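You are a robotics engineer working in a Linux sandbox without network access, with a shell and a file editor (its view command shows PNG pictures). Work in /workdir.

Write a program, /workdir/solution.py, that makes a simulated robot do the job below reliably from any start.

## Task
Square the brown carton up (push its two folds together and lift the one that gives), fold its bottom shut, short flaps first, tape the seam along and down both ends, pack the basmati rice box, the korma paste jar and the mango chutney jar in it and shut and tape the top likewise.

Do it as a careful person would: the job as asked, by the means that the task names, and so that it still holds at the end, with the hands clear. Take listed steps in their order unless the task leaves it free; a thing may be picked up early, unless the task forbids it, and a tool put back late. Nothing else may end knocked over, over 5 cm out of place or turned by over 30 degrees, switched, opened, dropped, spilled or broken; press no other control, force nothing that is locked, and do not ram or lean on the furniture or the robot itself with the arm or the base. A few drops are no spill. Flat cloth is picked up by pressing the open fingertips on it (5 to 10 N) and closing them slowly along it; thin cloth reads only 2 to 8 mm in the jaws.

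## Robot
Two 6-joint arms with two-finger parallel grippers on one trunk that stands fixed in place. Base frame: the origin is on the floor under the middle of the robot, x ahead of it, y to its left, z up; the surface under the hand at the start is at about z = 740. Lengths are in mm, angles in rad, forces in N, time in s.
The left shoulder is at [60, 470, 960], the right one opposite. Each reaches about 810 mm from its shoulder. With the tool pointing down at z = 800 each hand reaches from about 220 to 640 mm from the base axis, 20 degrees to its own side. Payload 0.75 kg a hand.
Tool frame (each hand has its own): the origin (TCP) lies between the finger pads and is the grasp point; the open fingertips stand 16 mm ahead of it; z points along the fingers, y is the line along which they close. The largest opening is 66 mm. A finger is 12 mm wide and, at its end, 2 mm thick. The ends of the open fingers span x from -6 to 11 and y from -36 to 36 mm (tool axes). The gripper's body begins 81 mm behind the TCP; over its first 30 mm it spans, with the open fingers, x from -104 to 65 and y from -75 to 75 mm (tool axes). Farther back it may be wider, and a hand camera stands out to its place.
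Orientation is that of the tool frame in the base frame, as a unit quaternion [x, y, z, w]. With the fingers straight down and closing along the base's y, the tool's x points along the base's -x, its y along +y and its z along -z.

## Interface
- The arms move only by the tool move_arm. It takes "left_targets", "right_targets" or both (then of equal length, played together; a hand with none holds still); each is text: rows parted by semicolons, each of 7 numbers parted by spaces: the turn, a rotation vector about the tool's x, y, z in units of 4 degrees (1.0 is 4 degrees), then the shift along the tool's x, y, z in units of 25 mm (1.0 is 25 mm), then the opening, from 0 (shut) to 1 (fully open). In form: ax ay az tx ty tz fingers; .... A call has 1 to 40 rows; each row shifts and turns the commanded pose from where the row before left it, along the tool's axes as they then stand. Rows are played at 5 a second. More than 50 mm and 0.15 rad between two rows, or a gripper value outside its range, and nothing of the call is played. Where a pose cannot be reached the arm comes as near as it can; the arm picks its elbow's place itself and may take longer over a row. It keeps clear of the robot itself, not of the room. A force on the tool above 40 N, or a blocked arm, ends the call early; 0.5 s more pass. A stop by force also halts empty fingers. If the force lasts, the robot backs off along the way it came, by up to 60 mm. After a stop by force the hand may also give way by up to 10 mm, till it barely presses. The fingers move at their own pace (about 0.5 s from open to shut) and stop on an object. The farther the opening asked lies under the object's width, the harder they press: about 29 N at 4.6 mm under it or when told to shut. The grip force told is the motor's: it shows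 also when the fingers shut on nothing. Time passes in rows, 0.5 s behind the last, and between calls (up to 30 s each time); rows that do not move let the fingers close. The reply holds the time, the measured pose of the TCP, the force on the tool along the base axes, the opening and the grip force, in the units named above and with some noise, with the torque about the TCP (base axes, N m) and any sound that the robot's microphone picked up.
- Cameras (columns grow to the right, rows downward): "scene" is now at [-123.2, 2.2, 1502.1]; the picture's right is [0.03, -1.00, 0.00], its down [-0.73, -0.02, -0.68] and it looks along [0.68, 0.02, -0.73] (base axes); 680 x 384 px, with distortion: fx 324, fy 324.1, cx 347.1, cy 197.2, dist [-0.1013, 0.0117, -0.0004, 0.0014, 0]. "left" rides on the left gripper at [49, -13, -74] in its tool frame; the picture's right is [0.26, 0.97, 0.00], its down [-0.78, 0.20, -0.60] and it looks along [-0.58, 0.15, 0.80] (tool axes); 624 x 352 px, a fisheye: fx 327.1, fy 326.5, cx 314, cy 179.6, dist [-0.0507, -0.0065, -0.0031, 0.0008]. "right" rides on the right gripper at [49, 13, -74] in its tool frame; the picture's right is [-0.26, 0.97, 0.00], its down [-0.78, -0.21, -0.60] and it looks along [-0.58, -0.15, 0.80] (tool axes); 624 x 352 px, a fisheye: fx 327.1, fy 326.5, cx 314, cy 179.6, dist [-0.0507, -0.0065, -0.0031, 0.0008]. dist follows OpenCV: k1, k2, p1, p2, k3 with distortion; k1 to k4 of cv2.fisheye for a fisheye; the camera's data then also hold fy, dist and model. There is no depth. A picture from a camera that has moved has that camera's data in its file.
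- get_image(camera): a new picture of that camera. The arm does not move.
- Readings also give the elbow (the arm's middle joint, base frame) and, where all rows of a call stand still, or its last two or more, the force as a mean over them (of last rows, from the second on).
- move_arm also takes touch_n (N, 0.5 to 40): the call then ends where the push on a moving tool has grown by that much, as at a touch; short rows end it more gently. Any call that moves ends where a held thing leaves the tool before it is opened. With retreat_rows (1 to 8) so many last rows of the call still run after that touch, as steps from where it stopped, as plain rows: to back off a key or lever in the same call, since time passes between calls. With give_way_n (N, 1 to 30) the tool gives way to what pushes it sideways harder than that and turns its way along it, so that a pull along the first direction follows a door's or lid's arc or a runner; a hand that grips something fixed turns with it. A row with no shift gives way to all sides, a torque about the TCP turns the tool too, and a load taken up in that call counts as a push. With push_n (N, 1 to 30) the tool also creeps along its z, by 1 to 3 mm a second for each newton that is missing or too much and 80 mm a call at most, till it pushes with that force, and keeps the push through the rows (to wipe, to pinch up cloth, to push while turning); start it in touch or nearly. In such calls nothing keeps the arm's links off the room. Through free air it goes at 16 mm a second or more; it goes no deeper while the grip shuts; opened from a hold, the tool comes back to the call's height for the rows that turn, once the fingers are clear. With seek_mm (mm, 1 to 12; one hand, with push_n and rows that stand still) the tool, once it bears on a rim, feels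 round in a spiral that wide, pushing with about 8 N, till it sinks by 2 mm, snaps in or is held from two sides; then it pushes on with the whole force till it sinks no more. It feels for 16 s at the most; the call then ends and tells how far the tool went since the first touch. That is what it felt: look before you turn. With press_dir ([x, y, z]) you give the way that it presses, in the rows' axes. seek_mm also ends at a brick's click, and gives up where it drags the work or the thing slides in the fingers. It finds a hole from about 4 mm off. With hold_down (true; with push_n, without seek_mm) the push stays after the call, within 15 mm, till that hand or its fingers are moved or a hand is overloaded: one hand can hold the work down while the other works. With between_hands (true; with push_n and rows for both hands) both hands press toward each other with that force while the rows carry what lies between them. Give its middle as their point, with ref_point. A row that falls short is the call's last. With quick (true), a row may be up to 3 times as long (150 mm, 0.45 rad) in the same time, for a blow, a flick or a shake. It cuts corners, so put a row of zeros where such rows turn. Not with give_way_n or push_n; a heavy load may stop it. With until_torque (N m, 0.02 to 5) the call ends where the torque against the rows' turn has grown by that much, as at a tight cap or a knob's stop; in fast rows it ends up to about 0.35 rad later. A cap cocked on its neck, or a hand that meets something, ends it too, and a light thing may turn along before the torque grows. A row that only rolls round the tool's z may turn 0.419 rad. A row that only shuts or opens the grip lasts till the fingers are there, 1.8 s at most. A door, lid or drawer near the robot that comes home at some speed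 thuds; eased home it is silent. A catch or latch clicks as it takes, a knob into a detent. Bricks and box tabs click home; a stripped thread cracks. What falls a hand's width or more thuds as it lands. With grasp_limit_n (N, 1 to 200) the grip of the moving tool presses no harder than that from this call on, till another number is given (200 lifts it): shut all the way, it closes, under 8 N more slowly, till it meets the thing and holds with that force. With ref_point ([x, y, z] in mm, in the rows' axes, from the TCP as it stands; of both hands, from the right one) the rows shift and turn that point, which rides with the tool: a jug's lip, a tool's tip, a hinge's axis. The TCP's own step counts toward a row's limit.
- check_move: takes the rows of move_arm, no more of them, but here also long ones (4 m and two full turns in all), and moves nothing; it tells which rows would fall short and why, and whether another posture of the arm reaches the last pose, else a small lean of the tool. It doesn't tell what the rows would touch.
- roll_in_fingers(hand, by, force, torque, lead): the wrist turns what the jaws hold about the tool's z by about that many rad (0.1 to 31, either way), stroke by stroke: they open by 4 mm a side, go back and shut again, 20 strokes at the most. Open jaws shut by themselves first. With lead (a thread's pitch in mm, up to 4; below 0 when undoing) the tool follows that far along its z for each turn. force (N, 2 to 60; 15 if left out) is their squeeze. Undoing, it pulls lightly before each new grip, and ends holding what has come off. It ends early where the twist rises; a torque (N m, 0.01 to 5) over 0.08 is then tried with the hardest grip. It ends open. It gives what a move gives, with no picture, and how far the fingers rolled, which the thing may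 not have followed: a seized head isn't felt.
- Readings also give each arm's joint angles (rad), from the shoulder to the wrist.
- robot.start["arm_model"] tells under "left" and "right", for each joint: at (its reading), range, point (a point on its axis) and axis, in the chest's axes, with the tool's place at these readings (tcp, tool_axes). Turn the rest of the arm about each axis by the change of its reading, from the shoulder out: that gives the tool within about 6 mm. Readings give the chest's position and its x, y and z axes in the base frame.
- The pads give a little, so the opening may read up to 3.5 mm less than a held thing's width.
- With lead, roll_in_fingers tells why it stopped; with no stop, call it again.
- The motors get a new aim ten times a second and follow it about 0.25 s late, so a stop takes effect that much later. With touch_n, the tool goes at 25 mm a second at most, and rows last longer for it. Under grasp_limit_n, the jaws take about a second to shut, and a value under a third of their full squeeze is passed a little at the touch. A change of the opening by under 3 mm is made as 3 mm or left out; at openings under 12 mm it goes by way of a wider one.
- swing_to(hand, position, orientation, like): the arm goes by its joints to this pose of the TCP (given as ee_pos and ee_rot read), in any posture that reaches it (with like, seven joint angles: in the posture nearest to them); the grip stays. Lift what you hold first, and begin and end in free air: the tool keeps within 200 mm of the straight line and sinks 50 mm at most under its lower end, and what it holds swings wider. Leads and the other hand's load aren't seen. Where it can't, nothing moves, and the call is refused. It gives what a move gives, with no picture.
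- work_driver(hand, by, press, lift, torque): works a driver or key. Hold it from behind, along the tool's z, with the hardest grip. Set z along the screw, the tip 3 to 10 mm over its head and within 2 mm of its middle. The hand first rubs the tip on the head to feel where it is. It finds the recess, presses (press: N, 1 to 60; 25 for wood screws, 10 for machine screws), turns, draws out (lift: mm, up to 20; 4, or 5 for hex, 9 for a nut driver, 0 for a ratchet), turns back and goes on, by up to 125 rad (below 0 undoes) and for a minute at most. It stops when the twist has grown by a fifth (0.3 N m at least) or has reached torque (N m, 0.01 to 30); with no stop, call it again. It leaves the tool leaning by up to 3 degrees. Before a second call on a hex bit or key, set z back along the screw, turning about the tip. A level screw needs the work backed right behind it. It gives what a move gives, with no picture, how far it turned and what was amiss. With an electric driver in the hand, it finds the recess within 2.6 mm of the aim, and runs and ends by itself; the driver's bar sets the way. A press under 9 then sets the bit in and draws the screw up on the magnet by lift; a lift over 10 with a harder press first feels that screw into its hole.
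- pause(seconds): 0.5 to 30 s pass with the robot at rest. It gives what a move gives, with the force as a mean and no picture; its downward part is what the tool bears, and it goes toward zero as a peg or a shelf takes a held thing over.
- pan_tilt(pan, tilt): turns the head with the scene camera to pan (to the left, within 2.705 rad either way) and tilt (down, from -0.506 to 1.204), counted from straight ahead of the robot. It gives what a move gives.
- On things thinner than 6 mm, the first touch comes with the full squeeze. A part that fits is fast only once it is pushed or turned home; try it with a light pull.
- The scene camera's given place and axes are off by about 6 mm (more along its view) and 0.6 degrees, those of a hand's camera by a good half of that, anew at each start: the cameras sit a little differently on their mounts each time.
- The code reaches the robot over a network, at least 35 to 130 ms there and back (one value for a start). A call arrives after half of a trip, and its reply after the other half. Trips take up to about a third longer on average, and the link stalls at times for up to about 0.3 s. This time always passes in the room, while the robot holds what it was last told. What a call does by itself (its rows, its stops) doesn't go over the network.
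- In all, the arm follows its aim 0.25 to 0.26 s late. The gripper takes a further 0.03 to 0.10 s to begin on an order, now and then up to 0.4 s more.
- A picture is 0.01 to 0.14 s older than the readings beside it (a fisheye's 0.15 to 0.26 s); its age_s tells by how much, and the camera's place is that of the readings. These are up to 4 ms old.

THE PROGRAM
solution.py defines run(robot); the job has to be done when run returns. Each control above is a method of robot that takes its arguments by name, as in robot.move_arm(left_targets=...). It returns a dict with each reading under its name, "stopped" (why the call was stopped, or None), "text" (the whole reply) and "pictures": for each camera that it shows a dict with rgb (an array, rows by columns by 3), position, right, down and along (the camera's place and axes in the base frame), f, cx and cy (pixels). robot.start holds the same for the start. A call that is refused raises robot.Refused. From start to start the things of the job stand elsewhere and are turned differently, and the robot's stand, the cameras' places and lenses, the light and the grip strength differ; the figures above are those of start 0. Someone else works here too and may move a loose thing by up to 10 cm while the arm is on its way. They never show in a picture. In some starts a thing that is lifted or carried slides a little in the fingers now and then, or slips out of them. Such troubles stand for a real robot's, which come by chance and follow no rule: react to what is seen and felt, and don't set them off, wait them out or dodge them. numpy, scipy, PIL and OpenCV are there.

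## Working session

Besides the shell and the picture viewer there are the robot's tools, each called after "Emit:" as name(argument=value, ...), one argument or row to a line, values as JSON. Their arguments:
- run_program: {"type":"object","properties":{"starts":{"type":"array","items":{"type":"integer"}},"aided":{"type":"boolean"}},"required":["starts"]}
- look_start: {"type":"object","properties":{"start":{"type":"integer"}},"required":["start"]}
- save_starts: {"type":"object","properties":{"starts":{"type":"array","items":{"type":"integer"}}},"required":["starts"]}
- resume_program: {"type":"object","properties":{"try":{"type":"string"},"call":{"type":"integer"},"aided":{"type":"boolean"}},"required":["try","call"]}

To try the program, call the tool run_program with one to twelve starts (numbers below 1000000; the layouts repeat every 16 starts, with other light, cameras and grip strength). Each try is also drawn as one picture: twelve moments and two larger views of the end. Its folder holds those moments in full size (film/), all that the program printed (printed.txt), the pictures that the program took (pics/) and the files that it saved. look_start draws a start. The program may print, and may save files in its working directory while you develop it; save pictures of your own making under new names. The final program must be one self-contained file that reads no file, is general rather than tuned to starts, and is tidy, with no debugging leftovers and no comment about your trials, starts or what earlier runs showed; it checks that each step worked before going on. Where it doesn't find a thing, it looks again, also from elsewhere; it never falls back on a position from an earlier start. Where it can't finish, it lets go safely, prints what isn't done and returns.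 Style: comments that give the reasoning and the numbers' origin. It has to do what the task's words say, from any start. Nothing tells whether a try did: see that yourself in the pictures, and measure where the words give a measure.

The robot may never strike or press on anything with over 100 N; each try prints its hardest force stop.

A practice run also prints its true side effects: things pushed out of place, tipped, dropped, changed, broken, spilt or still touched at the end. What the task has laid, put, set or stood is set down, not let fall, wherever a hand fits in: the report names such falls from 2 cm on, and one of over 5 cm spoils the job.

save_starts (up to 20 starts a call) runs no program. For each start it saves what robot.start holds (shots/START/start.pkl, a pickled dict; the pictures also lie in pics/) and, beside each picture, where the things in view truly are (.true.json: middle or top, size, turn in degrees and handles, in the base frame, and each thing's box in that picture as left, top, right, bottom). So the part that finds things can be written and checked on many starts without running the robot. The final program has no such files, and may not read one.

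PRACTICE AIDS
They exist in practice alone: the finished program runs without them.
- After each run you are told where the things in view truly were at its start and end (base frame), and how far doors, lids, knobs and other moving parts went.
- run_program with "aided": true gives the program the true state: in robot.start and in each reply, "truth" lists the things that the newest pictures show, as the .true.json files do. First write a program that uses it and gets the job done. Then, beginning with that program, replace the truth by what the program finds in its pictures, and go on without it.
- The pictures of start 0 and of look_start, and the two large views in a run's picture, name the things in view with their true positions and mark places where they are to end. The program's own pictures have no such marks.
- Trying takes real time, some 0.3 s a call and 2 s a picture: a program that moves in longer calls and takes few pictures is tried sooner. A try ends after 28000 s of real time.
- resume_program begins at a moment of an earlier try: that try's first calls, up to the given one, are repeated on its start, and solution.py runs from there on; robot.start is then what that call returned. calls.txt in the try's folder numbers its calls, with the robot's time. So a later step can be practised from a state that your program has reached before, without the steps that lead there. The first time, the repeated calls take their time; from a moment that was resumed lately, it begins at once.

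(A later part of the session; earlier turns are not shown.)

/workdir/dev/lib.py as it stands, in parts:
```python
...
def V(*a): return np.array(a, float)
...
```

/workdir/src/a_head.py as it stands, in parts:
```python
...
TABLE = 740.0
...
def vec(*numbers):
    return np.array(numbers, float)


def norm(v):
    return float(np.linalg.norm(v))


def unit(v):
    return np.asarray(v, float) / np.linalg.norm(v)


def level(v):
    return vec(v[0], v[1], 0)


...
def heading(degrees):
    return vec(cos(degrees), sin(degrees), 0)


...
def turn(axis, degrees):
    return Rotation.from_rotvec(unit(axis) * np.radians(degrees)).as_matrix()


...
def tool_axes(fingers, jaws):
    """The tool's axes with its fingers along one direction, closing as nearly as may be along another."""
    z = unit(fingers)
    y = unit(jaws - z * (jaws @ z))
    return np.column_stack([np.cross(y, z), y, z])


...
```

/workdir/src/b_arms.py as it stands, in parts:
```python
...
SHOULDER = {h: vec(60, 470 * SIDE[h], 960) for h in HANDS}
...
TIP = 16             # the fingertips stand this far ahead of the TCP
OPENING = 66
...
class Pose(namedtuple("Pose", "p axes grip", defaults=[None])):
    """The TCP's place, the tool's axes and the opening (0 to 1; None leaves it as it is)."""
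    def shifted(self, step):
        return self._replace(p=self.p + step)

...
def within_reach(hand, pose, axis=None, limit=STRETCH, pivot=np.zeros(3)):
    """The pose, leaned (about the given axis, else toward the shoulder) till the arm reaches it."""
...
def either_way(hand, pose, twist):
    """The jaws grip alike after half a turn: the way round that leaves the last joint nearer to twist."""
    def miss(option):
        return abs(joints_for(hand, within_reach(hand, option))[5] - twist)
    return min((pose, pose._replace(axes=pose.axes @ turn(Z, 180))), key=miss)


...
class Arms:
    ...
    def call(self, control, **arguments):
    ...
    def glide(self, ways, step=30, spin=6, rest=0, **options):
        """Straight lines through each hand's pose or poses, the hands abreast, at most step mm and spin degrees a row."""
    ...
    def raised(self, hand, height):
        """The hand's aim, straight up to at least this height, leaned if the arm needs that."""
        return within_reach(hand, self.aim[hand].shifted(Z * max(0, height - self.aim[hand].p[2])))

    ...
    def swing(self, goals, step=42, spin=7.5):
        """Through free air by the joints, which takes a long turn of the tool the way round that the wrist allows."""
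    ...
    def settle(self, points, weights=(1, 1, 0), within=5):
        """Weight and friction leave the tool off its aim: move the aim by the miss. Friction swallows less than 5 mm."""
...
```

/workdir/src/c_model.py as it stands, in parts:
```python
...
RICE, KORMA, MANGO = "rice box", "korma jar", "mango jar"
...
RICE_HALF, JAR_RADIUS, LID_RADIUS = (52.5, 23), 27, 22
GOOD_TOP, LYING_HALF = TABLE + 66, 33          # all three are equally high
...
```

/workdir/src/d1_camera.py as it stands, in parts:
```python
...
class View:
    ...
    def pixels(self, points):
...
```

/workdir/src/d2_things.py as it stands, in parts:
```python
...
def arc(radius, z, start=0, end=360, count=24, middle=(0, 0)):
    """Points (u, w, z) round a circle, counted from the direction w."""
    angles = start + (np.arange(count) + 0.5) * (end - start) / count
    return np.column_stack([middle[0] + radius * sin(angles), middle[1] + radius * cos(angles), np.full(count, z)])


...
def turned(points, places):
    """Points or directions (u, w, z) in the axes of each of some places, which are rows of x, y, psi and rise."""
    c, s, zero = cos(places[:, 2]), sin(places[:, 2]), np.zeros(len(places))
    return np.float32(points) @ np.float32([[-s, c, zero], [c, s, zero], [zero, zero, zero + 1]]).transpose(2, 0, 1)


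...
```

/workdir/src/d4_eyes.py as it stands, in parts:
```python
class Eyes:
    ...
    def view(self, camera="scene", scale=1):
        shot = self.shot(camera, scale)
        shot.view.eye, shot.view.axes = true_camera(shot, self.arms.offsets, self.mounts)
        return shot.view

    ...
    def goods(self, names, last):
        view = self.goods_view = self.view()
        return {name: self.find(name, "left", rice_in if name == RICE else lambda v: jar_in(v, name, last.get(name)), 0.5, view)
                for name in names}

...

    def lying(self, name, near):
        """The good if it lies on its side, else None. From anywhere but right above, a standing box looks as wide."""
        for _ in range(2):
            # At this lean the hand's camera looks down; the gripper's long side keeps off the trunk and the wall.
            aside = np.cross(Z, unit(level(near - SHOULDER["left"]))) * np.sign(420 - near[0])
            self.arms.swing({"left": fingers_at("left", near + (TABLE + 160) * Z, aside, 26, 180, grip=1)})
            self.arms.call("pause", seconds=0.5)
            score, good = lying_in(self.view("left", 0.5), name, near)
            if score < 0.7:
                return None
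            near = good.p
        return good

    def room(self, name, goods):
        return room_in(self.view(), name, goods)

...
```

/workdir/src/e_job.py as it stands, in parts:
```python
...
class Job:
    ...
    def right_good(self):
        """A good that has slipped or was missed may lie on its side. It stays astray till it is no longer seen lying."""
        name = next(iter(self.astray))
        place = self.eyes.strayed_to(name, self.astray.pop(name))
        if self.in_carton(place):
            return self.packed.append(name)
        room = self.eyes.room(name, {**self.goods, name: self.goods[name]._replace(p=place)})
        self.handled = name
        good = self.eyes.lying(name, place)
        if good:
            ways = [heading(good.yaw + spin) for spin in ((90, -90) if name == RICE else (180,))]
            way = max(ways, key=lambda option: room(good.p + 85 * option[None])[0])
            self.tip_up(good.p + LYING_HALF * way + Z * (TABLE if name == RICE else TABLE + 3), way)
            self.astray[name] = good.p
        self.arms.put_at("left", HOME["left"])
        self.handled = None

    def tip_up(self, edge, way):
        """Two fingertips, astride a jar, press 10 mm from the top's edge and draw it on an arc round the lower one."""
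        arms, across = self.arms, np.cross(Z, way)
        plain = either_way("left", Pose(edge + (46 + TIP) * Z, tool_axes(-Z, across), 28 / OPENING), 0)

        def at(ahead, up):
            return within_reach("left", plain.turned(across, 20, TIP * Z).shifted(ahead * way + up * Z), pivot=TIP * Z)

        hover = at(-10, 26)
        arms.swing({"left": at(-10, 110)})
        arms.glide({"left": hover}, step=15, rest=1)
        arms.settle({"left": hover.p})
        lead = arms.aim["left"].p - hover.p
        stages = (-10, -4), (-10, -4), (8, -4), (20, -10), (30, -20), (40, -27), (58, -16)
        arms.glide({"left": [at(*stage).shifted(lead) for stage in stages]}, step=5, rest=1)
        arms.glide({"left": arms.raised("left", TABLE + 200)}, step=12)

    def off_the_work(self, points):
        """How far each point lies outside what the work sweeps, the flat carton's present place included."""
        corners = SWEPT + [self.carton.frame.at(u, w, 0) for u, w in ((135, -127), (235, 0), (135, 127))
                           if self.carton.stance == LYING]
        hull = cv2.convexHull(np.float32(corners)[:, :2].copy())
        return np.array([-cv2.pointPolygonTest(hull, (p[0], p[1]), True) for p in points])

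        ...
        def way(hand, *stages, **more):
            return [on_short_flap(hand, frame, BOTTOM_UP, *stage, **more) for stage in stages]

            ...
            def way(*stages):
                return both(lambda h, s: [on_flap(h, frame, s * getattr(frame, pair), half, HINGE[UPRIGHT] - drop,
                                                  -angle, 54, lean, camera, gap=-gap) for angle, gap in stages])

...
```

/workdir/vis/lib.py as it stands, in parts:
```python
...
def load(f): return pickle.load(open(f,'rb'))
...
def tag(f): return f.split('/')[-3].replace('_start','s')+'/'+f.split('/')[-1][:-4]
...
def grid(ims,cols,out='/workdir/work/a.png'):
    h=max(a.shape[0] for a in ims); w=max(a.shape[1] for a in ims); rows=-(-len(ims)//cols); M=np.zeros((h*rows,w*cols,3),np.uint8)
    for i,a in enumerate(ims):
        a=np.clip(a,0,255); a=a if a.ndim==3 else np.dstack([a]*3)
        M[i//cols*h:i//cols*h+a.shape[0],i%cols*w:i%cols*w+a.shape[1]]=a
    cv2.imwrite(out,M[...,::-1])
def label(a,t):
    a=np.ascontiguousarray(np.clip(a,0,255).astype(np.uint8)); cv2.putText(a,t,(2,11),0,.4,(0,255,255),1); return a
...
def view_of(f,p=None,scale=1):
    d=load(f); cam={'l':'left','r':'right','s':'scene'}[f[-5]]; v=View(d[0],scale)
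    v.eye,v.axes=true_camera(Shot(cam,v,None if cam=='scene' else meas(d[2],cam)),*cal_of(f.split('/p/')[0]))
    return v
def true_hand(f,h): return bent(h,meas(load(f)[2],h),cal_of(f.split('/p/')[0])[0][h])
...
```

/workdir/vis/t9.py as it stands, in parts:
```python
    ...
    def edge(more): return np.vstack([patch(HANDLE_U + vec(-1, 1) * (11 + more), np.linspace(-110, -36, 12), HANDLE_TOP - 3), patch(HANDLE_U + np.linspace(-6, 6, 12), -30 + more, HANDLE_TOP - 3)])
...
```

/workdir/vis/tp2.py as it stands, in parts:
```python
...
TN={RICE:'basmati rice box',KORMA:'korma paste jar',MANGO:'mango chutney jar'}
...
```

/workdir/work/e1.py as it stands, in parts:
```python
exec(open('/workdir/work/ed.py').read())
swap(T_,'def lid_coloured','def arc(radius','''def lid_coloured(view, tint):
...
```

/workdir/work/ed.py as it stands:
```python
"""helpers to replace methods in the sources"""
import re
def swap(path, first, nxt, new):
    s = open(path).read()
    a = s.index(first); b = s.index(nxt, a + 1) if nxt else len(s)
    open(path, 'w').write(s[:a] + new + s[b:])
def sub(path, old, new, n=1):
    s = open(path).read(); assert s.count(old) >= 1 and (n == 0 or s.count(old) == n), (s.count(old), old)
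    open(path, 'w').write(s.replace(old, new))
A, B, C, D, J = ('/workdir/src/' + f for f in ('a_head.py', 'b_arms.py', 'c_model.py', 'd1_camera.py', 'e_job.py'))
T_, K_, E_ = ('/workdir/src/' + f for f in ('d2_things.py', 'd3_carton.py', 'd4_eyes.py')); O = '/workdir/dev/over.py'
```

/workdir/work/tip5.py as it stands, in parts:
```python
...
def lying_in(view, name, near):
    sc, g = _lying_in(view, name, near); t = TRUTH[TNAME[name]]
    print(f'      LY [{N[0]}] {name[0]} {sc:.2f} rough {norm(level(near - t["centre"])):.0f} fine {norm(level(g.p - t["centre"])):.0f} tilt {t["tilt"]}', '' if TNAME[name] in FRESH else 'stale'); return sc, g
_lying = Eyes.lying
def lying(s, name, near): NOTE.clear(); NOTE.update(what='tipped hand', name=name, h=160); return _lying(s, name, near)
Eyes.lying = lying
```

```bash
cd /workdir && python3 - <<'E'
exec(open('/workdir/work/ed.py').read())
sub(E_,'''            score, good = lying_in(self.view("left", 0.5), name, near)
            if score < 0.7:
                return None
            near = good.p
        return good
''','''            score, good = lying_in(self.view("left", 0.5), name, near)
            near = good.p
        return good if score > 0.8 else None
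''')
sub(J,'''        room = self.eyes.room(name, {**self.goods, name: self.goods[name]._replace(p=place)})
        self.handled = name
''','''        self.handled, self.goods[name] = name, self.goods[name]._replace(p=place)
        room = self.eyes.room(name, self.goods)
''')
sub(J,'''            self.tip_up(good.p + LYING_HALF * way + Z * (TABLE if name == RICE else TABLE + 3), way)
''','''            self.tip_up(name, good.p + LYING_HALF * way, way)
''')
swap(J,'    def tip_up(','    def off_the_work(','''    def tip_up(self, name, edge, way):
        """Two fingertips, astride a jar, press 10 mm from the top's edge and draw it over the lower one.

        A jar follows them slowly round its arc. The light box slides away instead, unless the stroke is brisk.
        """
        arms, across = self.arms, np.cross(Z, way)
        top, lean, step, *stages = ((45, 10, 49, (8, -4), (54, -16), (80, -13)) if name == RICE else
                                    (49, 20, 5, (8, -4), (20, -10), (30, -20), (40, -27), (58, -16)))
        # On a stroke toward the trunk, the wrist stays back so that the gripper clears the base plate.
        lean += min(0, way[0]) * np.interp(edge[0], (270, 390), (40, 0))
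        plain = either_way("left", Pose(edge + (TABLE + top + TIP) * Z, tool_axes(-Z, across), 28 / OPENING), 0)

        def at(ahead, up):
            return within_reach("left", plain.turned(across, lean, TIP * Z).shifted(ahead * way + up * Z), pivot=TIP * Z)

        hover = at(-10, 26)
        arms.swing({"left": at(-10, 110)})
        arms.glide({"left": hover}, step=15, rest=1)
        arms.settle({"left": hover.p})
        lead = arms.aim["left"].p - hover.p
        arms.glide({"left": at(-10, -4).shifted(lead)}, step=5, rest=1)
        arms.glide({"left": [at(*stage).shifted(lead) for stage in stages]}, step=step, rest=1)
        arms.glide({"left": arms.raised("left", TABLE + 200)}, step=12)

''')
E
./bld x=work/tip5.py patience=20
```

```text
(no output)
```

Emit:
run_program(
  starts=[43,44,50,57,61,62],
  aided=true,
)

```text
start 43: the program ran to its end; ended at 301 s after 226 calls; force stops 0; side effects: none; picture: runs/146_start43/film.png
truly, at the start (base frame, mm): brown carton middle [362.0, -162.0, 742.0], turned -69.0 degrees; basmati rice box middle [507.0, 96.0, 773.0], turned 36.0 degrees; brown carton inside top [320.0, -178.0, 818.0], turned -69.0 degrees; korma paste jar middle [386.0, 29.0, 773.0], turned -58.0 degrees; mango chutney jar middle [531.0, 242.0, 773.0], turned -148.0 degrees; lid middle [386.0, 29.0, 802.0], turned -58.0 degrees; lid middle [531.0, 242.0, 802.0], turned -148.0 degrees; gold star middle [445.0, 295.0, 777.0], turned -90.0 degrees; brown carton left bottom flap middle [270.0, -159.0, 748.0], turned to 0.0 degrees (shut 90.0, open 0.0); brown carton left wall middle [349.0, -129.0, 748.0], turned to 2.0 degrees (shut 90.0, open 0.0); brown carton front bottom flap middle [279.0, -194.0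, 742.0], turned to 0.0 degrees (shut 90.0, open 0.0); wooden bead middle [380.0, 356.0, 752.0], turned 90.0 degrees; brown carton left top flap middle [429.0, -99.0, 748.0], turned to 0.0 degrees (shut 90.0, open 0.0); red candle middle [532.0, 323.0, 773.0], turned 90.0 degrees; wooden bead middle [442.0, 387.0, 752.0], turned 90.0 degrees; brown carton front top flap middle [445.0, -130.0, 742.0], turned to 0.0 degrees (shut 90.0, open 0.0)
truly, at the end (base frame, mm): basmati rice box middle [475.0, 164.0, 763.0], turned 10.0 degrees; brown carton inside top [320.0, -178.0, 818.0], turned -69.0 degrees; korma paste jar middle [369.0, 1.0, 773.0], turned -126.0 degrees; mango chutney jar middle [551.0, 271.0, 773.0], turned -69.0 degrees; wooden bead middle [380.0, 480.0, 752.0], turned 90.0 degrees; wooden bead middle [380.0, 418.0, 752.0], turned 90.0 degrees; brown carton back bottom flap middle [332.0, -334.0, 751.0], turned to 0.0 degrees (shut 90.0, open 0.0); wooden bead middle [380.0, 356.0, 752.0], turned 90.0 degrees; wooden bead middle [442.0, 449.0, 752.0], turned 90.0 degrees; wooden bead middle [442.0, 387.0, 752.0], turned 90.0 degrees; red tape gun middle [486.0, -541.0, 769.0], turned -6.0 degrees; brown carton back wall middle [415.0, -302.0, 751.0], turned to 178.0 degrees (shut 90.0, open 0.0); gold star middle [442.0, 302.0, 777.0], turned -92.0 degrees; red candle middle [533.0, 458.0, 773.0], turned 90.0 degrees; white candle middle [533.0, 413.0, 773.0], turned 90.0 degrees; white candle middle [533.0, 368.0, 773.0], turned 90.0 degrees
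truly, parts that move: brown carton left bottom flap turns from 90 (shut) to 0 (open) degrees: 0 at the start, 0 to 0 on the way, 0 at the end; brown carton left wall turns from 90 (shut) to 0 (open) degrees: 2 at the start, 2 to 2 on the way, 2 at the end; brown carton front bottom flap turns from 90 (shut) to 0 (open) degrees: 0 at the start, 0 to 0 on the way, 0 at the end; brown carton left top flap turns from 90 (shut) to 0 (open) degrees: 0 at the start, 0 to 0 on the way, 0 at the end; brown carton front top flap turns from 90 (shut) to 0 (open) degrees: 0 at the start, 0 to 0 on the way, 0 at the end; brown carton back bottom flap turns from 90 (shut) to 0 (open) degrees: 0 at the start, 0 to 0 on the way, 0 at the end; brown carton back wall turns from 90 (shut) to 0 (open) degrees: 178 at the start, 178 to 178 on the way, 178 at the end; brown carton back top flap turns from 90 (shut) to 0 (open) degrees: 0 at the start, 0 to 0 on the way, 0 at the end

start 44: the program ran to its end; ended at 504 s after 311 calls; force stops 0; side effects: none; picture: runs/146_start44/film.png
truly, at the start (base frame, mm): brown carton middle [445.0, -205.0, 742.0], turned -90.0 degrees; basmati rice box middle [308.0, 101.0, 773.0], turned 82.0 degrees; brown carton inside top [400.0, -205.0, 818.0], turned -90.0 degrees; korma paste jar middle [505.0, 160.0, 773.0], turned 33.0 degrees; mango chutney jar middle [455.0, 0.0, 773.0], turned -84.0 degrees; brown carton left bottom flap middle [360.0, -170.0, 748.0], turned to 0.0 degrees (shut 90.0, open 0.0); brown carton front bottom flap middle [356.0, -205.0, 742.0], turned to 0.0 degrees (shut 90.0, open 0.0); brown carton left wall middle [445.0, -170.0, 748.0], turned to 2.0 degrees (shut 90.0, open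 0.0); brown carton back bottom flap middle [356.0, -355.0, 751.0], turned to 0.0 degrees (shut 90.0, open 0.0); lid middle [455.0, 0.0, 802.0], turned -84.0 degrees; brown carton back wall middle [445.0, -355.0, 751.0], turned to 178.0 degrees (shut 90.0, open 0.0); brown carton left top flap middle [530.0, -170.0, 748.0], turned to 0.0 degrees (shut 90.0, open 0.0); brown carton front top flap middle [534.0, -205.0, 742.0], turned to 0.0 degrees (shut 90.0, open 0.0); lid middle [505.0, 160.0, 802.0], turned 33.0 degrees; brown carton back top flap middle [534.0, -355.0, 751.0], turned to 0.0 degrees (shut 90.0, open 0.0); gold star middle [445.0, 245.0, 777.0], turned -90.0 degrees
truly, at the end (base frame, mm): brown carton middle [446.0, -208.0, 742.0], turned -90.0 degrees; basmati rice box middle [352.0, 88.0, 773.0], turned 124.0 degrees; brown carton inside top [401.0, -208.0, 818.0], turned -90.0 degrees; korma paste jar middle [537.0, 176.0, 773.0], turned -44.0 degrees; mango chutney jar middle [345.0, -89.0, 778.0], turned -73.0 degrees; wooden bead middle [380.0, 430.0, 752.0], turned 90.0 degrees; brown carton back bottom flap middle [358.0, -358.0, 751.0], turned to 0.0 degrees (shut 90.0, open 0.0); wooden bead middle [380.0, 368.0, 752.0], turned 90.0 degrees; wooden bead middle [442.0, 399.0, 752.0], turned 90.0 degrees; wooden bead middle [380.0, 306.0, 752.0], turned 90.0 degrees; brown carton back wall middle [447.0, -357.0, 751.0], turned to 178.0 degrees (shut 90.0, open 0.0); wooden bead middle [442.0, 337.0, 752.0], turned 90.0 degrees; red tape gun middle [454.0, -621.0, 769.0], turned 10.0 degrees; red candle middle [532.0, 408.0, 773.0], turned 90.0 degrees; red tree stand middle [485.0, 610.0, 855.0], turned -90.0 degrees; white candle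 middle [532.0, 363.0, 773.0], turned 90.0 degrees
truly, parts that move: brown carton left bottom flap turns from 90 (shut) to 0 (open) degrees: 0 at the start, 0 to 0.4 on the way, 0.4 at the end; brown carton front bottom flap turns from 90 (shut) to 0 (open) degrees: 0 at the start, 0 to 0 on the way, -0 at the end; brown carton left wall turns from 90 (shut) to 0 (open) degrees: 2 at the start, 2 to 2 on the way, 2 at the end; brown carton back bottom flap turns from 90 (shut) to 0 (open) degrees: 0 at the start, 0 to 0 on the way, 0 at the end; brown carton back wall turns from 90 (shut) to 0 (open) degrees: 178 at the start, 178 to 178 on the way, 178 at the end; brown carton left top flap turns from 90 (shut) to 0 (open) degrees: 0 at the start, 0 to 0 on the way, 0 at the end; brown carton front top flap turns from 90 (shut) to 0 (open) degrees: 0 at the start, 0 to 0 on the way, 0 at the end; brown carton back top flap turns from 90 (shut) to 0 (open) degrees: 0 at the start, 0 to 0 on the way, 0 at the end

start 50: the program ran to its end; ended at 528 s after 337 calls; force stops 0; side effects: none; picture: runs/146_start50/film.png
truly, at the start (base frame, mm): brown carton middle [401.0, -248.0, 742.0], turned -102.0 degrees; basmati rice box middle [400.0, 42.0, 773.0], turned 103.0 degrees; brown carton inside top [357.0, -239.0, 818.0], turned -102.0 degrees; korma paste jar middle [312.0, 194.0, 773.0], turned 125.0 degrees; mango chutney jar middle [545.0, 93.0, 773.0], turned -130.0 degrees; lid middle [312.0, 194.0, 802.0], turned 125.0 degrees; brown carton left bottom flap middle [325.0, -196.0, 748.0], turned to 0.0 degrees (shut 90.0, open 0.0); brown carton left wall middle [408.0, -214.0, 748.0], turned to 2.0 degrees (shut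 90.0, open 0.0); brown carton front bottom flap middle [314.0, -229.0, 742.0], turned to 0.0 degrees (shut 90.0, open 0.0); brown carton left top flap middle [491.0, -232.0, 748.0], turned to 0.0 degrees (shut 90.0, open 0.0); brown carton front top flap middle [487.0, -267.0, 742.0], turned to 0.0 degrees (shut 90.0, open 0.0); brown carton back bottom flap middle [282.0, -376.0, 751.0], turned to 0.0 degrees (shut 90.0, open 0.0); brown carton back wall middle [369.0, -395.0, 751.0], turned to 178.0 degrees (shut 90.0, open 0.0); lid middle [545.0, 93.0, 802.0], turned -130.0 degrees; gold star middle [395.0, 245.0, 777.0], turned -90.0 degrees; carton leaflet middle [660.0, -252.0, 873.0], turned -96.0 degrees
truly, at the end (base frame, mm): brown carton middle [401.0, -248.0, 742.0], turned -102.0 degrees; basmati rice box middle [328.0, 43.0, 773.0], turned 138.0 degrees; brown carton inside top [357.0, -239.0, 818.0], turned -102.0 degrees; korma paste jar middle [272.0, 177.0, 773.0], turned 105.0 degrees; mango chutney jar middle [529.0, 52.0, 767.0], turned -109.0 degrees; wooden bead middle [330.0, 430.0, 752.0], turned 90.0 degrees; brown carton back bottom flap middle [282.0, -376.0, 751.0], turned to 0.0 degrees (shut 90.0, open 0.0); brown carton back wall middle [369.0, -395.0, 751.0], turned to 178.0 degrees (shut 90.0, open 0.0); wooden bead middle [330.0, 368.0, 752.0], turned 90.0 degrees; wooden bead middle [392.0, 399.0, 752.0], turned 90.0 degrees; red candle middle [482.0, 408.0, 773.0], turned 90.0 degrees; wooden bead middle [392.0, 337.0, 752.0], turned 90.0 degrees; brown carton back top flap middle [456.0, -414.0, 751.0], turned to 0.0 degrees (shut 90.0, open 0.0); wooden bead middle [330.0, 306.0, 752.0], turned 90.0 degrees; white candle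 middle [482.0, 363.0, 773.0], turned 90.0 degrees; red tree stand middle [435.0, 610.0, 855.0], turned -90.0 degrees
truly, parts that move: brown carton left bottom flap turns from 90 (shut) to 0 (open) degrees: 0 at the start, 0 to 0 on the way, 0 at the end; brown carton left wall turns from 90 (shut) to 0 (open) degrees: 2 at the start, 2 to 2 on the way, 2 at the end; brown carton front bottom flap turns from 90 (shut) to 0 (open) degrees: 0 at the start, 0 to 0 on the way, 0 at the end; brown carton left top flap turns from 90 (shut) to 0 (open) degrees: 0 at the start, 0 to 0 on the way, 0 at the end; brown carton front top flap turns from 90 (shut) to 0 (open) degrees: 0 at the start, 0 to 0 on the way, 0 at the end; brown carton back bottom flap turns from 90 (shut) to 0 (open) degrees: 0 at the start, 0 to 0 on the way, 0 at the end; brown carton back wall turns from 90 (shut) to 0 (open) degrees: 178 at the start, 178 to 178 on the way, 178 at the end; brown carton back top flap turns from 90 (shut) to 0 (open) degrees: 0 at the start, 0 to 0 on the way, 0 at the end

start 57: the program ran to its end; ended at 451 s after 305 calls; force stops 0; side effects: none; picture: runs/146_start57/film.png
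truly, at the start (base frame, mm): basmati rice box middle [588.0, 188.0, 773.0], turned -128.0 degrees; brown carton inside top [424.0, -82.0, 818.0], turned -109.0 degrees; korma paste jar middle [471.0, 199.0, 773.0], turned 116.0 degrees; mango chutney jar middle [387.0, 139.0, 773.0], turned -82.0 degrees; lid middle [387.0, 139.0, 802.0], turned -82.0 degrees; lid middle [471.0, 199.0, 802.0], turned 116.0 degrees; brown carton back bottom flap middle [333.0, -209.0, 751.0], turned to 0.0 degrees (shut 90.0, open 0.0); brown carton front bottom flap middle [382.0, -67.0, 742.0], turned to 0.0 degrees (shut 90.0, open 0.0); brown carton left bottom flap middle [398.0, -35.0, 748.0], turned to 0.0 degrees (shut 90.0, open 0.0); brown carton back wall middle [417.0, -238.0, 751.0], turned to 178.0 degrees (shut 90.0, open 0.0); brown carton left wall middle [478.0, -63.0, 748.0], turned to 2.0 degrees (shut 90.0, open 0.0); gold star middle [445.0, 395.0, 777.0], turned -90.0 degrees; wooden bead middle [380.0, 456.0, 752.0], turned 90.0 degrees; brown carton back top flap middle [501.0, -267.0, 751.0], turned to 0.0 degrees (shut 90.0, open 0.0); brown carton left top flap middle [558.0, -91.0, 748.0], turned to 0.0 degrees (shut 90.0, open 0.0); brown carton front top flap middle [550.0, -126.0, 742.0], turned to 0.0 degrees (shut 90.0, open 0.0)
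truly, at the end (base frame, mm): brown carton middle [466.0, -97.0, 742.0], turned -109.0 degrees; basmati rice box middle [699.0, 161.0, 763.0], turned -97.0 degrees; brown carton inside top [424.0, -82.0, 818.0], turned -109.0 degrees; korma paste jar middle [447.0, 167.0, 767.0], turned -57.0 degrees; mango chutney jar middle [370.0, 129.0, 773.0], turned -164.0 degrees; wooden bead middle [380.0, 456.0, 752.0], turned 90.0 degrees; wooden bead middle [380.0, 518.0, 752.0], turned 90.0 degrees; gold star middle [445.0, 395.0, 777.0], turned -90.0 degrees; red tape gun middle [447.0, -453.0, 769.0], turned 15.0 degrees; wooden bead middle [380.0, 580.0, 752.0], turned 90.0 degrees; wooden bead middle [442.0, 487.0, 752.0], turned 90.0 degrees; wooden bead middle [442.0, 549.0, 752.0], turned 90.0 degrees; white candle middle [532.0, 468.0, 773.0], turned 90.0 degrees; white candle middle [532.0, 513.0, 773.0], turned 90.0 degrees; red candle middle [532.0, 423.0, 773.0], turned 90.0 degrees; red candle middle [532.0, 558.0, 773.0], turned 90.0 degrees
truly, parts that move: brown carton back bottom flap turns from 90 (shut) to 0 (open) degrees: 0 at the start, 0 to 0 on the way, 0 at the end; brown carton front bottom flap turns from 90 (shut) to 0 (open) degrees: 0 at the start, 0 to 0 on the way, 0 at the end; brown carton left bottom flap turns from 90 (shut) to 0 (open) degrees: 0 at the start, 0 to 0 on the way, 0 at the end; brown carton back wall turns from 90 (shut) to 0 (open) degrees: 178 at the start, 178 to 178 on the way, 178 at the end; brown carton left wall turns from 90 (shut) to 0 (open) degrees: 2 at the start, 2 to 2 on the way, 2 at the end; brown carton back top flap turns from 90 (shut) to 0 (open) degrees: 0 at the start, 0 to 0 on the way,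 0 at the end; brown carton left top flap turns from 90 (shut) to 0 (open) degrees: 0 at the start, 0 to 0 on the way, 0 at the end; brown carton front top flap turns from 90 (shut) to 0 (open) degrees: 0 at the start, 0 to 0 on the way, 0 at the end

start 61: the program ran to its end; ended at 485 s after 304 calls; force stops 0; side effects: none; picture: runs/146_start61/film.png
truly, at the start (base frame, mm): basmati rice box middle [524.0, 259.0, 773.0], turned -13.0 degrees; brown carton inside top [400.0, -55.0, 818.0], turned -90.0 degrees; korma paste jar middle [334.0, 209.0, 773.0], turned 10.0 degrees; mango chutney jar middle [411.0, 149.0, 773.0], turned 102.0 degrees; brown carton left bottom flap middle [360.0, -20.0, 748.0], turned to 0.0 degrees (shut 90.0, open 0.0); brown carton front bottom flap middle [356.0, -55.0, 742.0], turned to 0.0 degrees (shut 90.0, open 0.0); brown carton left wall middle [445.0, -20.0, 748.0], turned to 2.0 degrees (shut 90.0, open 0.0); lid middle [334.0, 209.0, 802.0], turned 10.0 degrees; brown carton back bottom flap middle [356.0, -205.0, 751.0], turned to 0.0 degrees (shut 90.0, open 0.0); lid middle [411.0, 149.0, 802.0], turned 102.0 degrees; brown carton back wall middle [445.0, -205.0, 751.0], turned to 178.0 degrees (shut 90.0, open 0.0); brown carton left top flap middle [530.0, -20.0, 748.0], turned to 0.0 degrees (shut 90.0, open 0.0); brown carton front top flap middle [534.0, -55.0, 742.0], turned to 0.0 degrees (shut 90.0, open 0.0); brown carton back top flap middle [534.0, -205.0, 751.0], turned to 0.0 degrees (shut 90.0, open 0.0); gold star middle [445.0, 395.0, 777.0], turned -90.0 degrees; carton leaflet middle [732.0, -130.0, 873.0], turned -90.0 degrees
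truly, at the end (base frame, mm): brown carton middle [445.0, -55.0, 742.0], turned -90.0 degrees; basmati rice box middle [607.0, 320.0, 773.0], turned -41.0 degrees; brown carton inside top [400.0, -55.0, 818.0], turned -90.0 degrees; korma paste jar middle [301.0, 205.0, 773.0], turned -167.0 degrees; mango chutney jar middle [422.0, 172.0, 773.0], turned 174.0 degrees; wooden bead middle [380.0, 456.0, 752.0], turned 90.0 degrees; wooden bead middle [380.0, 518.0, 752.0], turned 90.0 degrees; gold star middle [445.0, 395.0, 777.0], turned -90.0 degrees; wooden bead middle [380.0, 580.0, 752.0], turned 90.0 degrees; wooden bead middle [442.0, 487.0, 752.0], turned 90.0 degrees; red tape gun middle [454.0, -471.0, 769.0], turned 10.0 degrees; wooden bead middle [442.0, 549.0, 752.0], turned 90.0 degrees; lid middle [301.0, 205.0, 802.0], turned -167.0 degrees; white candle middle [532.0, 468.0, 773.0], turned 90.0 degrees; white candle middle [532.0, 513.0, 773.0], turned 90.0 degrees; red candle middle [532.0, 423.0, 773.0], turned 90.0 degrees
truly, parts that move: brown carton left bottom flap turns from 90 (shut) to 0 (open) degrees: 0 at the start, 0 to 0 on the way, 0 at the end; brown carton front bottom flap turns from 90 (shut) to 0 (open) degrees: 0 at the start, 0 to 0 on the way, 0 at the end; brown carton left wall turns from 90 (shut) to 0 (open) degrees: 2 at the start, 2 to 2 on the way, 2 at the end; brown carton back bottom flap turns from 90 (shut) to 0 (open) degrees: 0 at the start, 0 to 0 on the way, 0 at the end; brown carton back wall turns from 90 (shut) to 0 (open) degrees: 178 at the start, 178 to 178 on the way, 178 at the end; brown carton left top flap turns from 90 (shut) to 0 (open) degrees: 0 at the start, 0 to 0 on the way, 0 at the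 end; brown carton front top flap turns from 90 (shut) to 0 (open) degrees: 0 at the start, 0 to 0 on the way, 0 at the end; brown carton back top flap turns from 90 (shut) to 0 (open) degrees: 0 at the start, 0 to 0 on the way, 0 at the end

start 62: the program ran to its end; ended at 325 s after 218 calls; force stops 0; side effects: none; picture: runs/146_start62/film.png
truly, at the start (base frame, mm): brown carton middle [445.0, -105.0, 742.0], turned -90.0 degrees; basmati rice box middle [484.0, 146.0, 773.0], turned 132.0 degrees; brown carton inside top [400.0, -105.0, 818.0], turned -90.0 degrees; korma paste jar middle [313.0, 103.0, 773.0], turned 172.0 degrees; mango chutney jar middle [619.0, 138.0, 773.0], turned -79.0 degrees; lid middle [313.0, 103.0, 802.0], turned 172.0 degrees; brown carton front bottom flap middle [356.0, -105.0, 742.0], turned to 0.0 degrees (shut 90.0, open 0.0); brown carton left bottom flap middle [360.0, -70.0, 748.0], turned to 0.0 degrees (shut 90.0, open 0.0); brown carton back bottom flap middle [356.0, -255.0, 751.0], turned to 0.0 degrees (shut 90.0, open 0.0); brown carton left wall middle [445.0, -70.0, 748.0], turned to 2.0 degrees (shut 90.0, open 0.0); brown carton back wall middle [445.0, -255.0, 751.0], turned to 178.0 degrees (shut 90.0, open 0.0); brown carton left top flap middle [530.0, -70.0, 748.0], turned to 0.0 degrees (shut 90.0, open 0.0); brown carton front top flap middle [534.0, -105.0, 742.0], turned to 0.0 degrees (shut 90.0, open 0.0); brown carton back top flap middle [534.0, -255.0, 751.0], turned to 0.0 degrees (shut 90.0, open 0.0); gold star middle [445.0, 345.0, 777.0], turned -90.0 degrees; lid middle [619.0, 138.0, 802.0], turned -79.0 degrees
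truly, at the end (base frame, mm): brown carton middle [445.0, -105.0, 742.0], turned -90.0 degrees; basmati rice box middle [453.0, 266.0, 773.0], turned 160.0 degrees; brown carton inside top [400.0, -105.0, 818.0], turned -90.0 degrees; korma paste jar middle [312.0, 84.0, 773.0], turned -60.0 degrees; mango chutney jar middle [596.0, 155.0, 767.0], turned 40.0 degrees; wooden bead middle [380.0, 468.0, 752.0], turned 90.0 degrees; wooden bead middle [380.0, 530.0, 752.0], turned 90.0 degrees; wooden bead middle [380.0, 406.0, 752.0], turned 90.0 degrees; red tape gun middle [454.0, -521.0, 769.0], turned 10.0 degrees; wooden bead middle [442.0, 499.0, 752.0], turned 90.0 degrees; wooden bead middle [442.0, 437.0, 752.0], turned 90.0 degrees; gold star middle [449.0, 356.0, 777.0], turned -88.0 degrees; brown carton right bottom flap middle [360.0, -290.0, 744.0], turned to -0.0 degrees (shut 90.0, open 0.0); white candle middle [532.0, 463.0, 773.0], turned 90.0 degrees; red candle middle [532.0, 508.0, 773.0], turned 90.0 degrees; white candle middle [532.0, 418.0, 773.0], turned 90.0 degrees
truly, parts that move: brown carton front bottom flap turns from 90 (shut) to 0 (open) degrees: 0 at the start, 0 to 0 on the way, 0 at the end; brown carton left bottom flap turns from 90 (shut) to 0 (open) degrees: 0 at the start, 0 to 0 on the way, 0 at the end; brown carton back bottom flap turns from 90 (shut) to 0 (open) degrees: 0 at the start, 0 to 0 on the way, 0 at the end; brown carton left wall turns from 90 (shut) to 0 (open) degrees: 2 at the start, 2 to 2 on the way, 2 at the end; brown carton back wall turns from 90 (shut) to 0 (open) degrees: 178 at the start, 178 to 178 on the way, 178 at the end; brown carton left top flap turns from 90 (shut) to 0 (open) degrees: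 0 at the start, 0 to 0 on the way, 0 at the end; brown carton front top flap turns from 90 (shut) to 0 (open) degrees: 0 at the start, 0 to 0 on the way, 0 at the end; brown carton back top flap turns from 90 (shut) to 0 (open) degrees: 0 at the start, 0 to 0 on the way, 0 at the end
```

```bash
cd /workdir && for d in runs/146_*; do echo "== $d"; grep -h "LY \|^tipping\|^right_good\|^look" $d/log.txt | sed 's/ *LY \[\([0-9]*\)\] \(.\) \([0-9.-]*\) .*/\2\3/; s/tipping: knocked/\n  K/; s/ jar//; s/ box//' | tr '\n' ' ' | sed 's/  K/\n K/g'; echo; done
```

```text
== runs/146_start43
 
 K rice r1.12 r1.12 r0.48 r0.45  
 K korma k0.46 k0.43  
 K mango m0.56 m0.59  
 K rice right_good: the left hand cannot reach [nan nan nan] right_good: the left hand cannot reach [nan nan nan] right_good: the left hand cannot reach [nan nan nan] right_good: the left hand cannot reach [nan nan nan] right_good: the left hand cannot reach [nan nan nan] right_good: the left hand cannot reach [nan nan nan] right_good: the left hand cannot reach [nan nan nan] right_good: the left hand cannot reach [nan nan nan] 
== runs/146_start44
 
 K rice r1.15 r1.24 r0.68 r0.32  
 K korma k1.32 k1.33 k0.73 k0.52  
 K mango m0.59 m0.86 m1.60 m1.57 m0.51 m0.52  
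 K rice r1.41 r1.35 r0.54 r0.56  
 K korma k1.50 k1.51 k0.45 k0.68  
 K mango m0.20 m0.43 
== runs/146_start50
 
 K rice r1.23 r1.40 r0.53 r0.50  
 K korma k1.08 k0.95 k0.71 k0.71  
 K mango m0.47 m0.96 m0.46 m0.51  
 K rice r0.80 r1.01 r0.78 r1.00 r0.72 r1.02 r0.46 r0.52  
 K korma k1.58 k1.57 k0.64 k0.57  
 K mango m1.60 m1.31 m0.52 m0.73 
== runs/146_start57
 
 K rice r0.98 r1.01 r0.82 r0.94 r0.42 r0.46  
 K korma k0.63 k0.72  
 K mango m1.44 m1.40 m0.46 m0.50  
 K rice r0.84 r0.98 r0.45 r0.79  
 K korma right_good: the left hand cannot reach [nan nan nan] right_good: the left hand cannot reach [nan nan nan] right_good: the left hand cannot reach [nan nan nan] right_good: the left hand cannot reach [nan nan nan] right_good: the left hand cannot reach [nan nan nan] right_good: the left hand cannot reach [nan nan nan] right_good: the left hand cannot reach [nan nan nan] right_good: the left hand cannot reach [nan nan nan] 
== runs/146_start61
 
 K rice r1.36 r1.36 r0.49 r0.54  
 K korma k1.52 k1.51 k0.66 k0.60  
 K mango m1.32 m1.33 m0.31 m0.37  
 K rice r1.30 r1.35 r0.45 r0.51  
 K korma k1.63 k1.62 k0.48 k0.56  
 K mango m1.19 m1.14 m0.33 m0.41 
== runs/146_start62
 
 K rice r1.48 r1.65 r0.86 r1.60 r0.51 r0.40  
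 K korma k1.12 k1.43 k0.49 k0.45  
 K mango m1.30 m0.46 tipping: the mango is nowhere to be seen tipping: the mango is nowhere to be seen tipping: the mango is nowhere to be seen 
```

```bash
cd /workdir && cat > vis/tp4.py <<'E'
exec(open('/workdir/vis/tp2.py').read())
import re
ims=[]
for s,sl in [(62,slice(-2,None)),(50,slice(-2,None)),(44,slice(8,10)),(57,slice(-2,None))]:
    L=re.findall(r'LY \[(\d+)\] . ([\d.-]+)',open(f'/workdir/runs/146_start{s}/log.txt').read())[sl]
    for c,sc0 in L:
        f=f'/workdir/runs/146_start{s}/p/{int(c):03d}l.pkl'
        p,T,r,n=load(f); name=n['name']; t=next((x for x in T or [] if x['name']==TN[name]),None)
        v=view_of(f,scale=0.5); V=view_of(f)
        h=true_hand(f,'left'); near=level(h.p+TIP*h.axes[:,2])
        sc,g=lying_in(v,name,near)
        im=np.uint8(V.rgb).copy(); x,y=V.pixels(g.p+(TABLE+27)*Z); cv2.circle(im,(int(x),int(y)),4,(0,255,0),-1)
        x2,y2=V.pixels(g.p+(TABLE+27)*Z+33*heading(g.yaw)); cv2.line(im,(int(x),int(y)),(int(x2),int(y2)),(0,255,0),1)
        x,y=V.pixels(near+(TABLE+27)*Z); cv2.circle(im,(int(x),int(y)),4,(255,0,255),-1)
        ims.append(label(cv2.resize(im,None,fx=.62,fy=.62,interpolation=cv2.INTER_AREA),f'{tag(f)} {name[:5]} {sc0} {sc:.2f} tilt {t and t["tilt"]}'))
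grid(ims,4)
E
python3 vis/tp4.py
```

```text
(no output)
```

View /workdir/work/a.png

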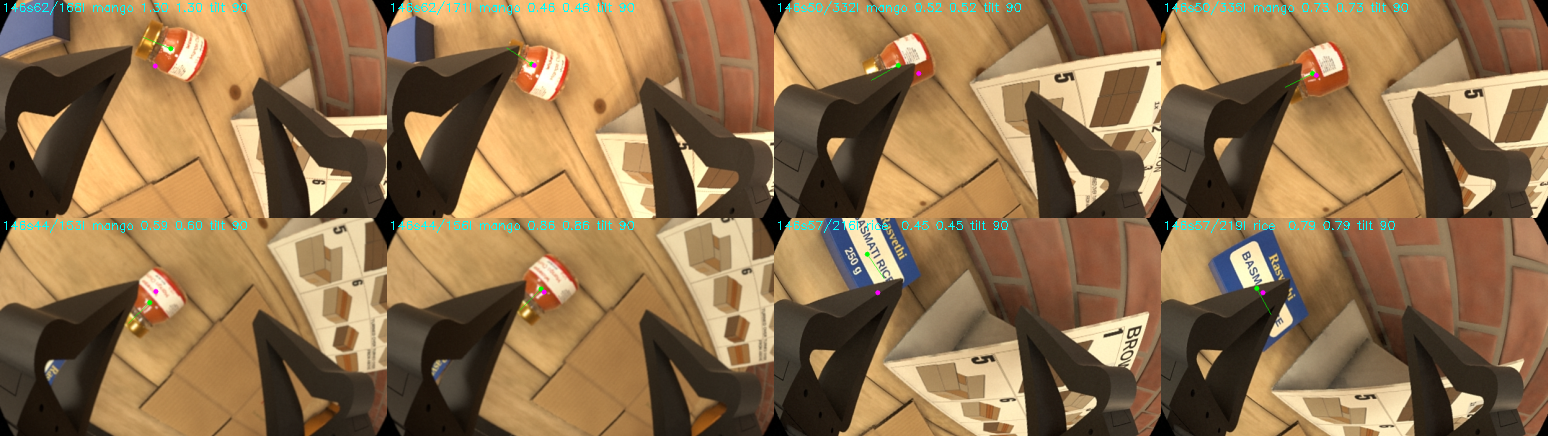

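```bash
cd /workdir && python3 - <<'E'
exec(open('/workdir/work/ed.py').read())
swap(E_,'    def lying(','    def room(','''    def lying(self, name, near):
        """The good if it lies on its side, else None. From anywhere but right above, a standing box looks as wide."""
        focus = vec(-63, 17, 131)    # in the tool's axes: what the camera sees between the open fingertips
        for _ in range(2):
            # At this lean the camera looks down, and the gripper's long side keeps off the trunk and the wall.
            jaws = unit(level(SHOULDER["left"] - near)) * (1 if near[0] < 420 else -1)
            axes = turn(jaws, 26) @ tool_axes(-Z, jaws)
            pose = Pose(near + (TABLE + JAR_RADIUS) * Z - axes @ focus, axes, 1)
            self.arms.swing({"left": within_reach("left", pose, pivot=focus)})
            self.arms.call("pause", seconds=0.5)
            score, good = lying_in(self.view("left", 0.5), name, near)
            near = good.p
        return good if score > 0.8 else None

''')
sub(J,'''            way = max(ways, key=lambda option: room(good.p + 85 * option[None])[0])
''','''            ends = good.p + 85 * np.array(ways)
            beyond_reach = np.maximum(0, np.linalg.norm(ends - level(SHOULDER["left"]), axis=1) - 560)
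            way = ways[np.argmax(np.minimum(room(ends), 70) - beyond_reach / 2)]
''')
E
./bld x=work/tip5.py patience=20
```

```text
(no output)
```

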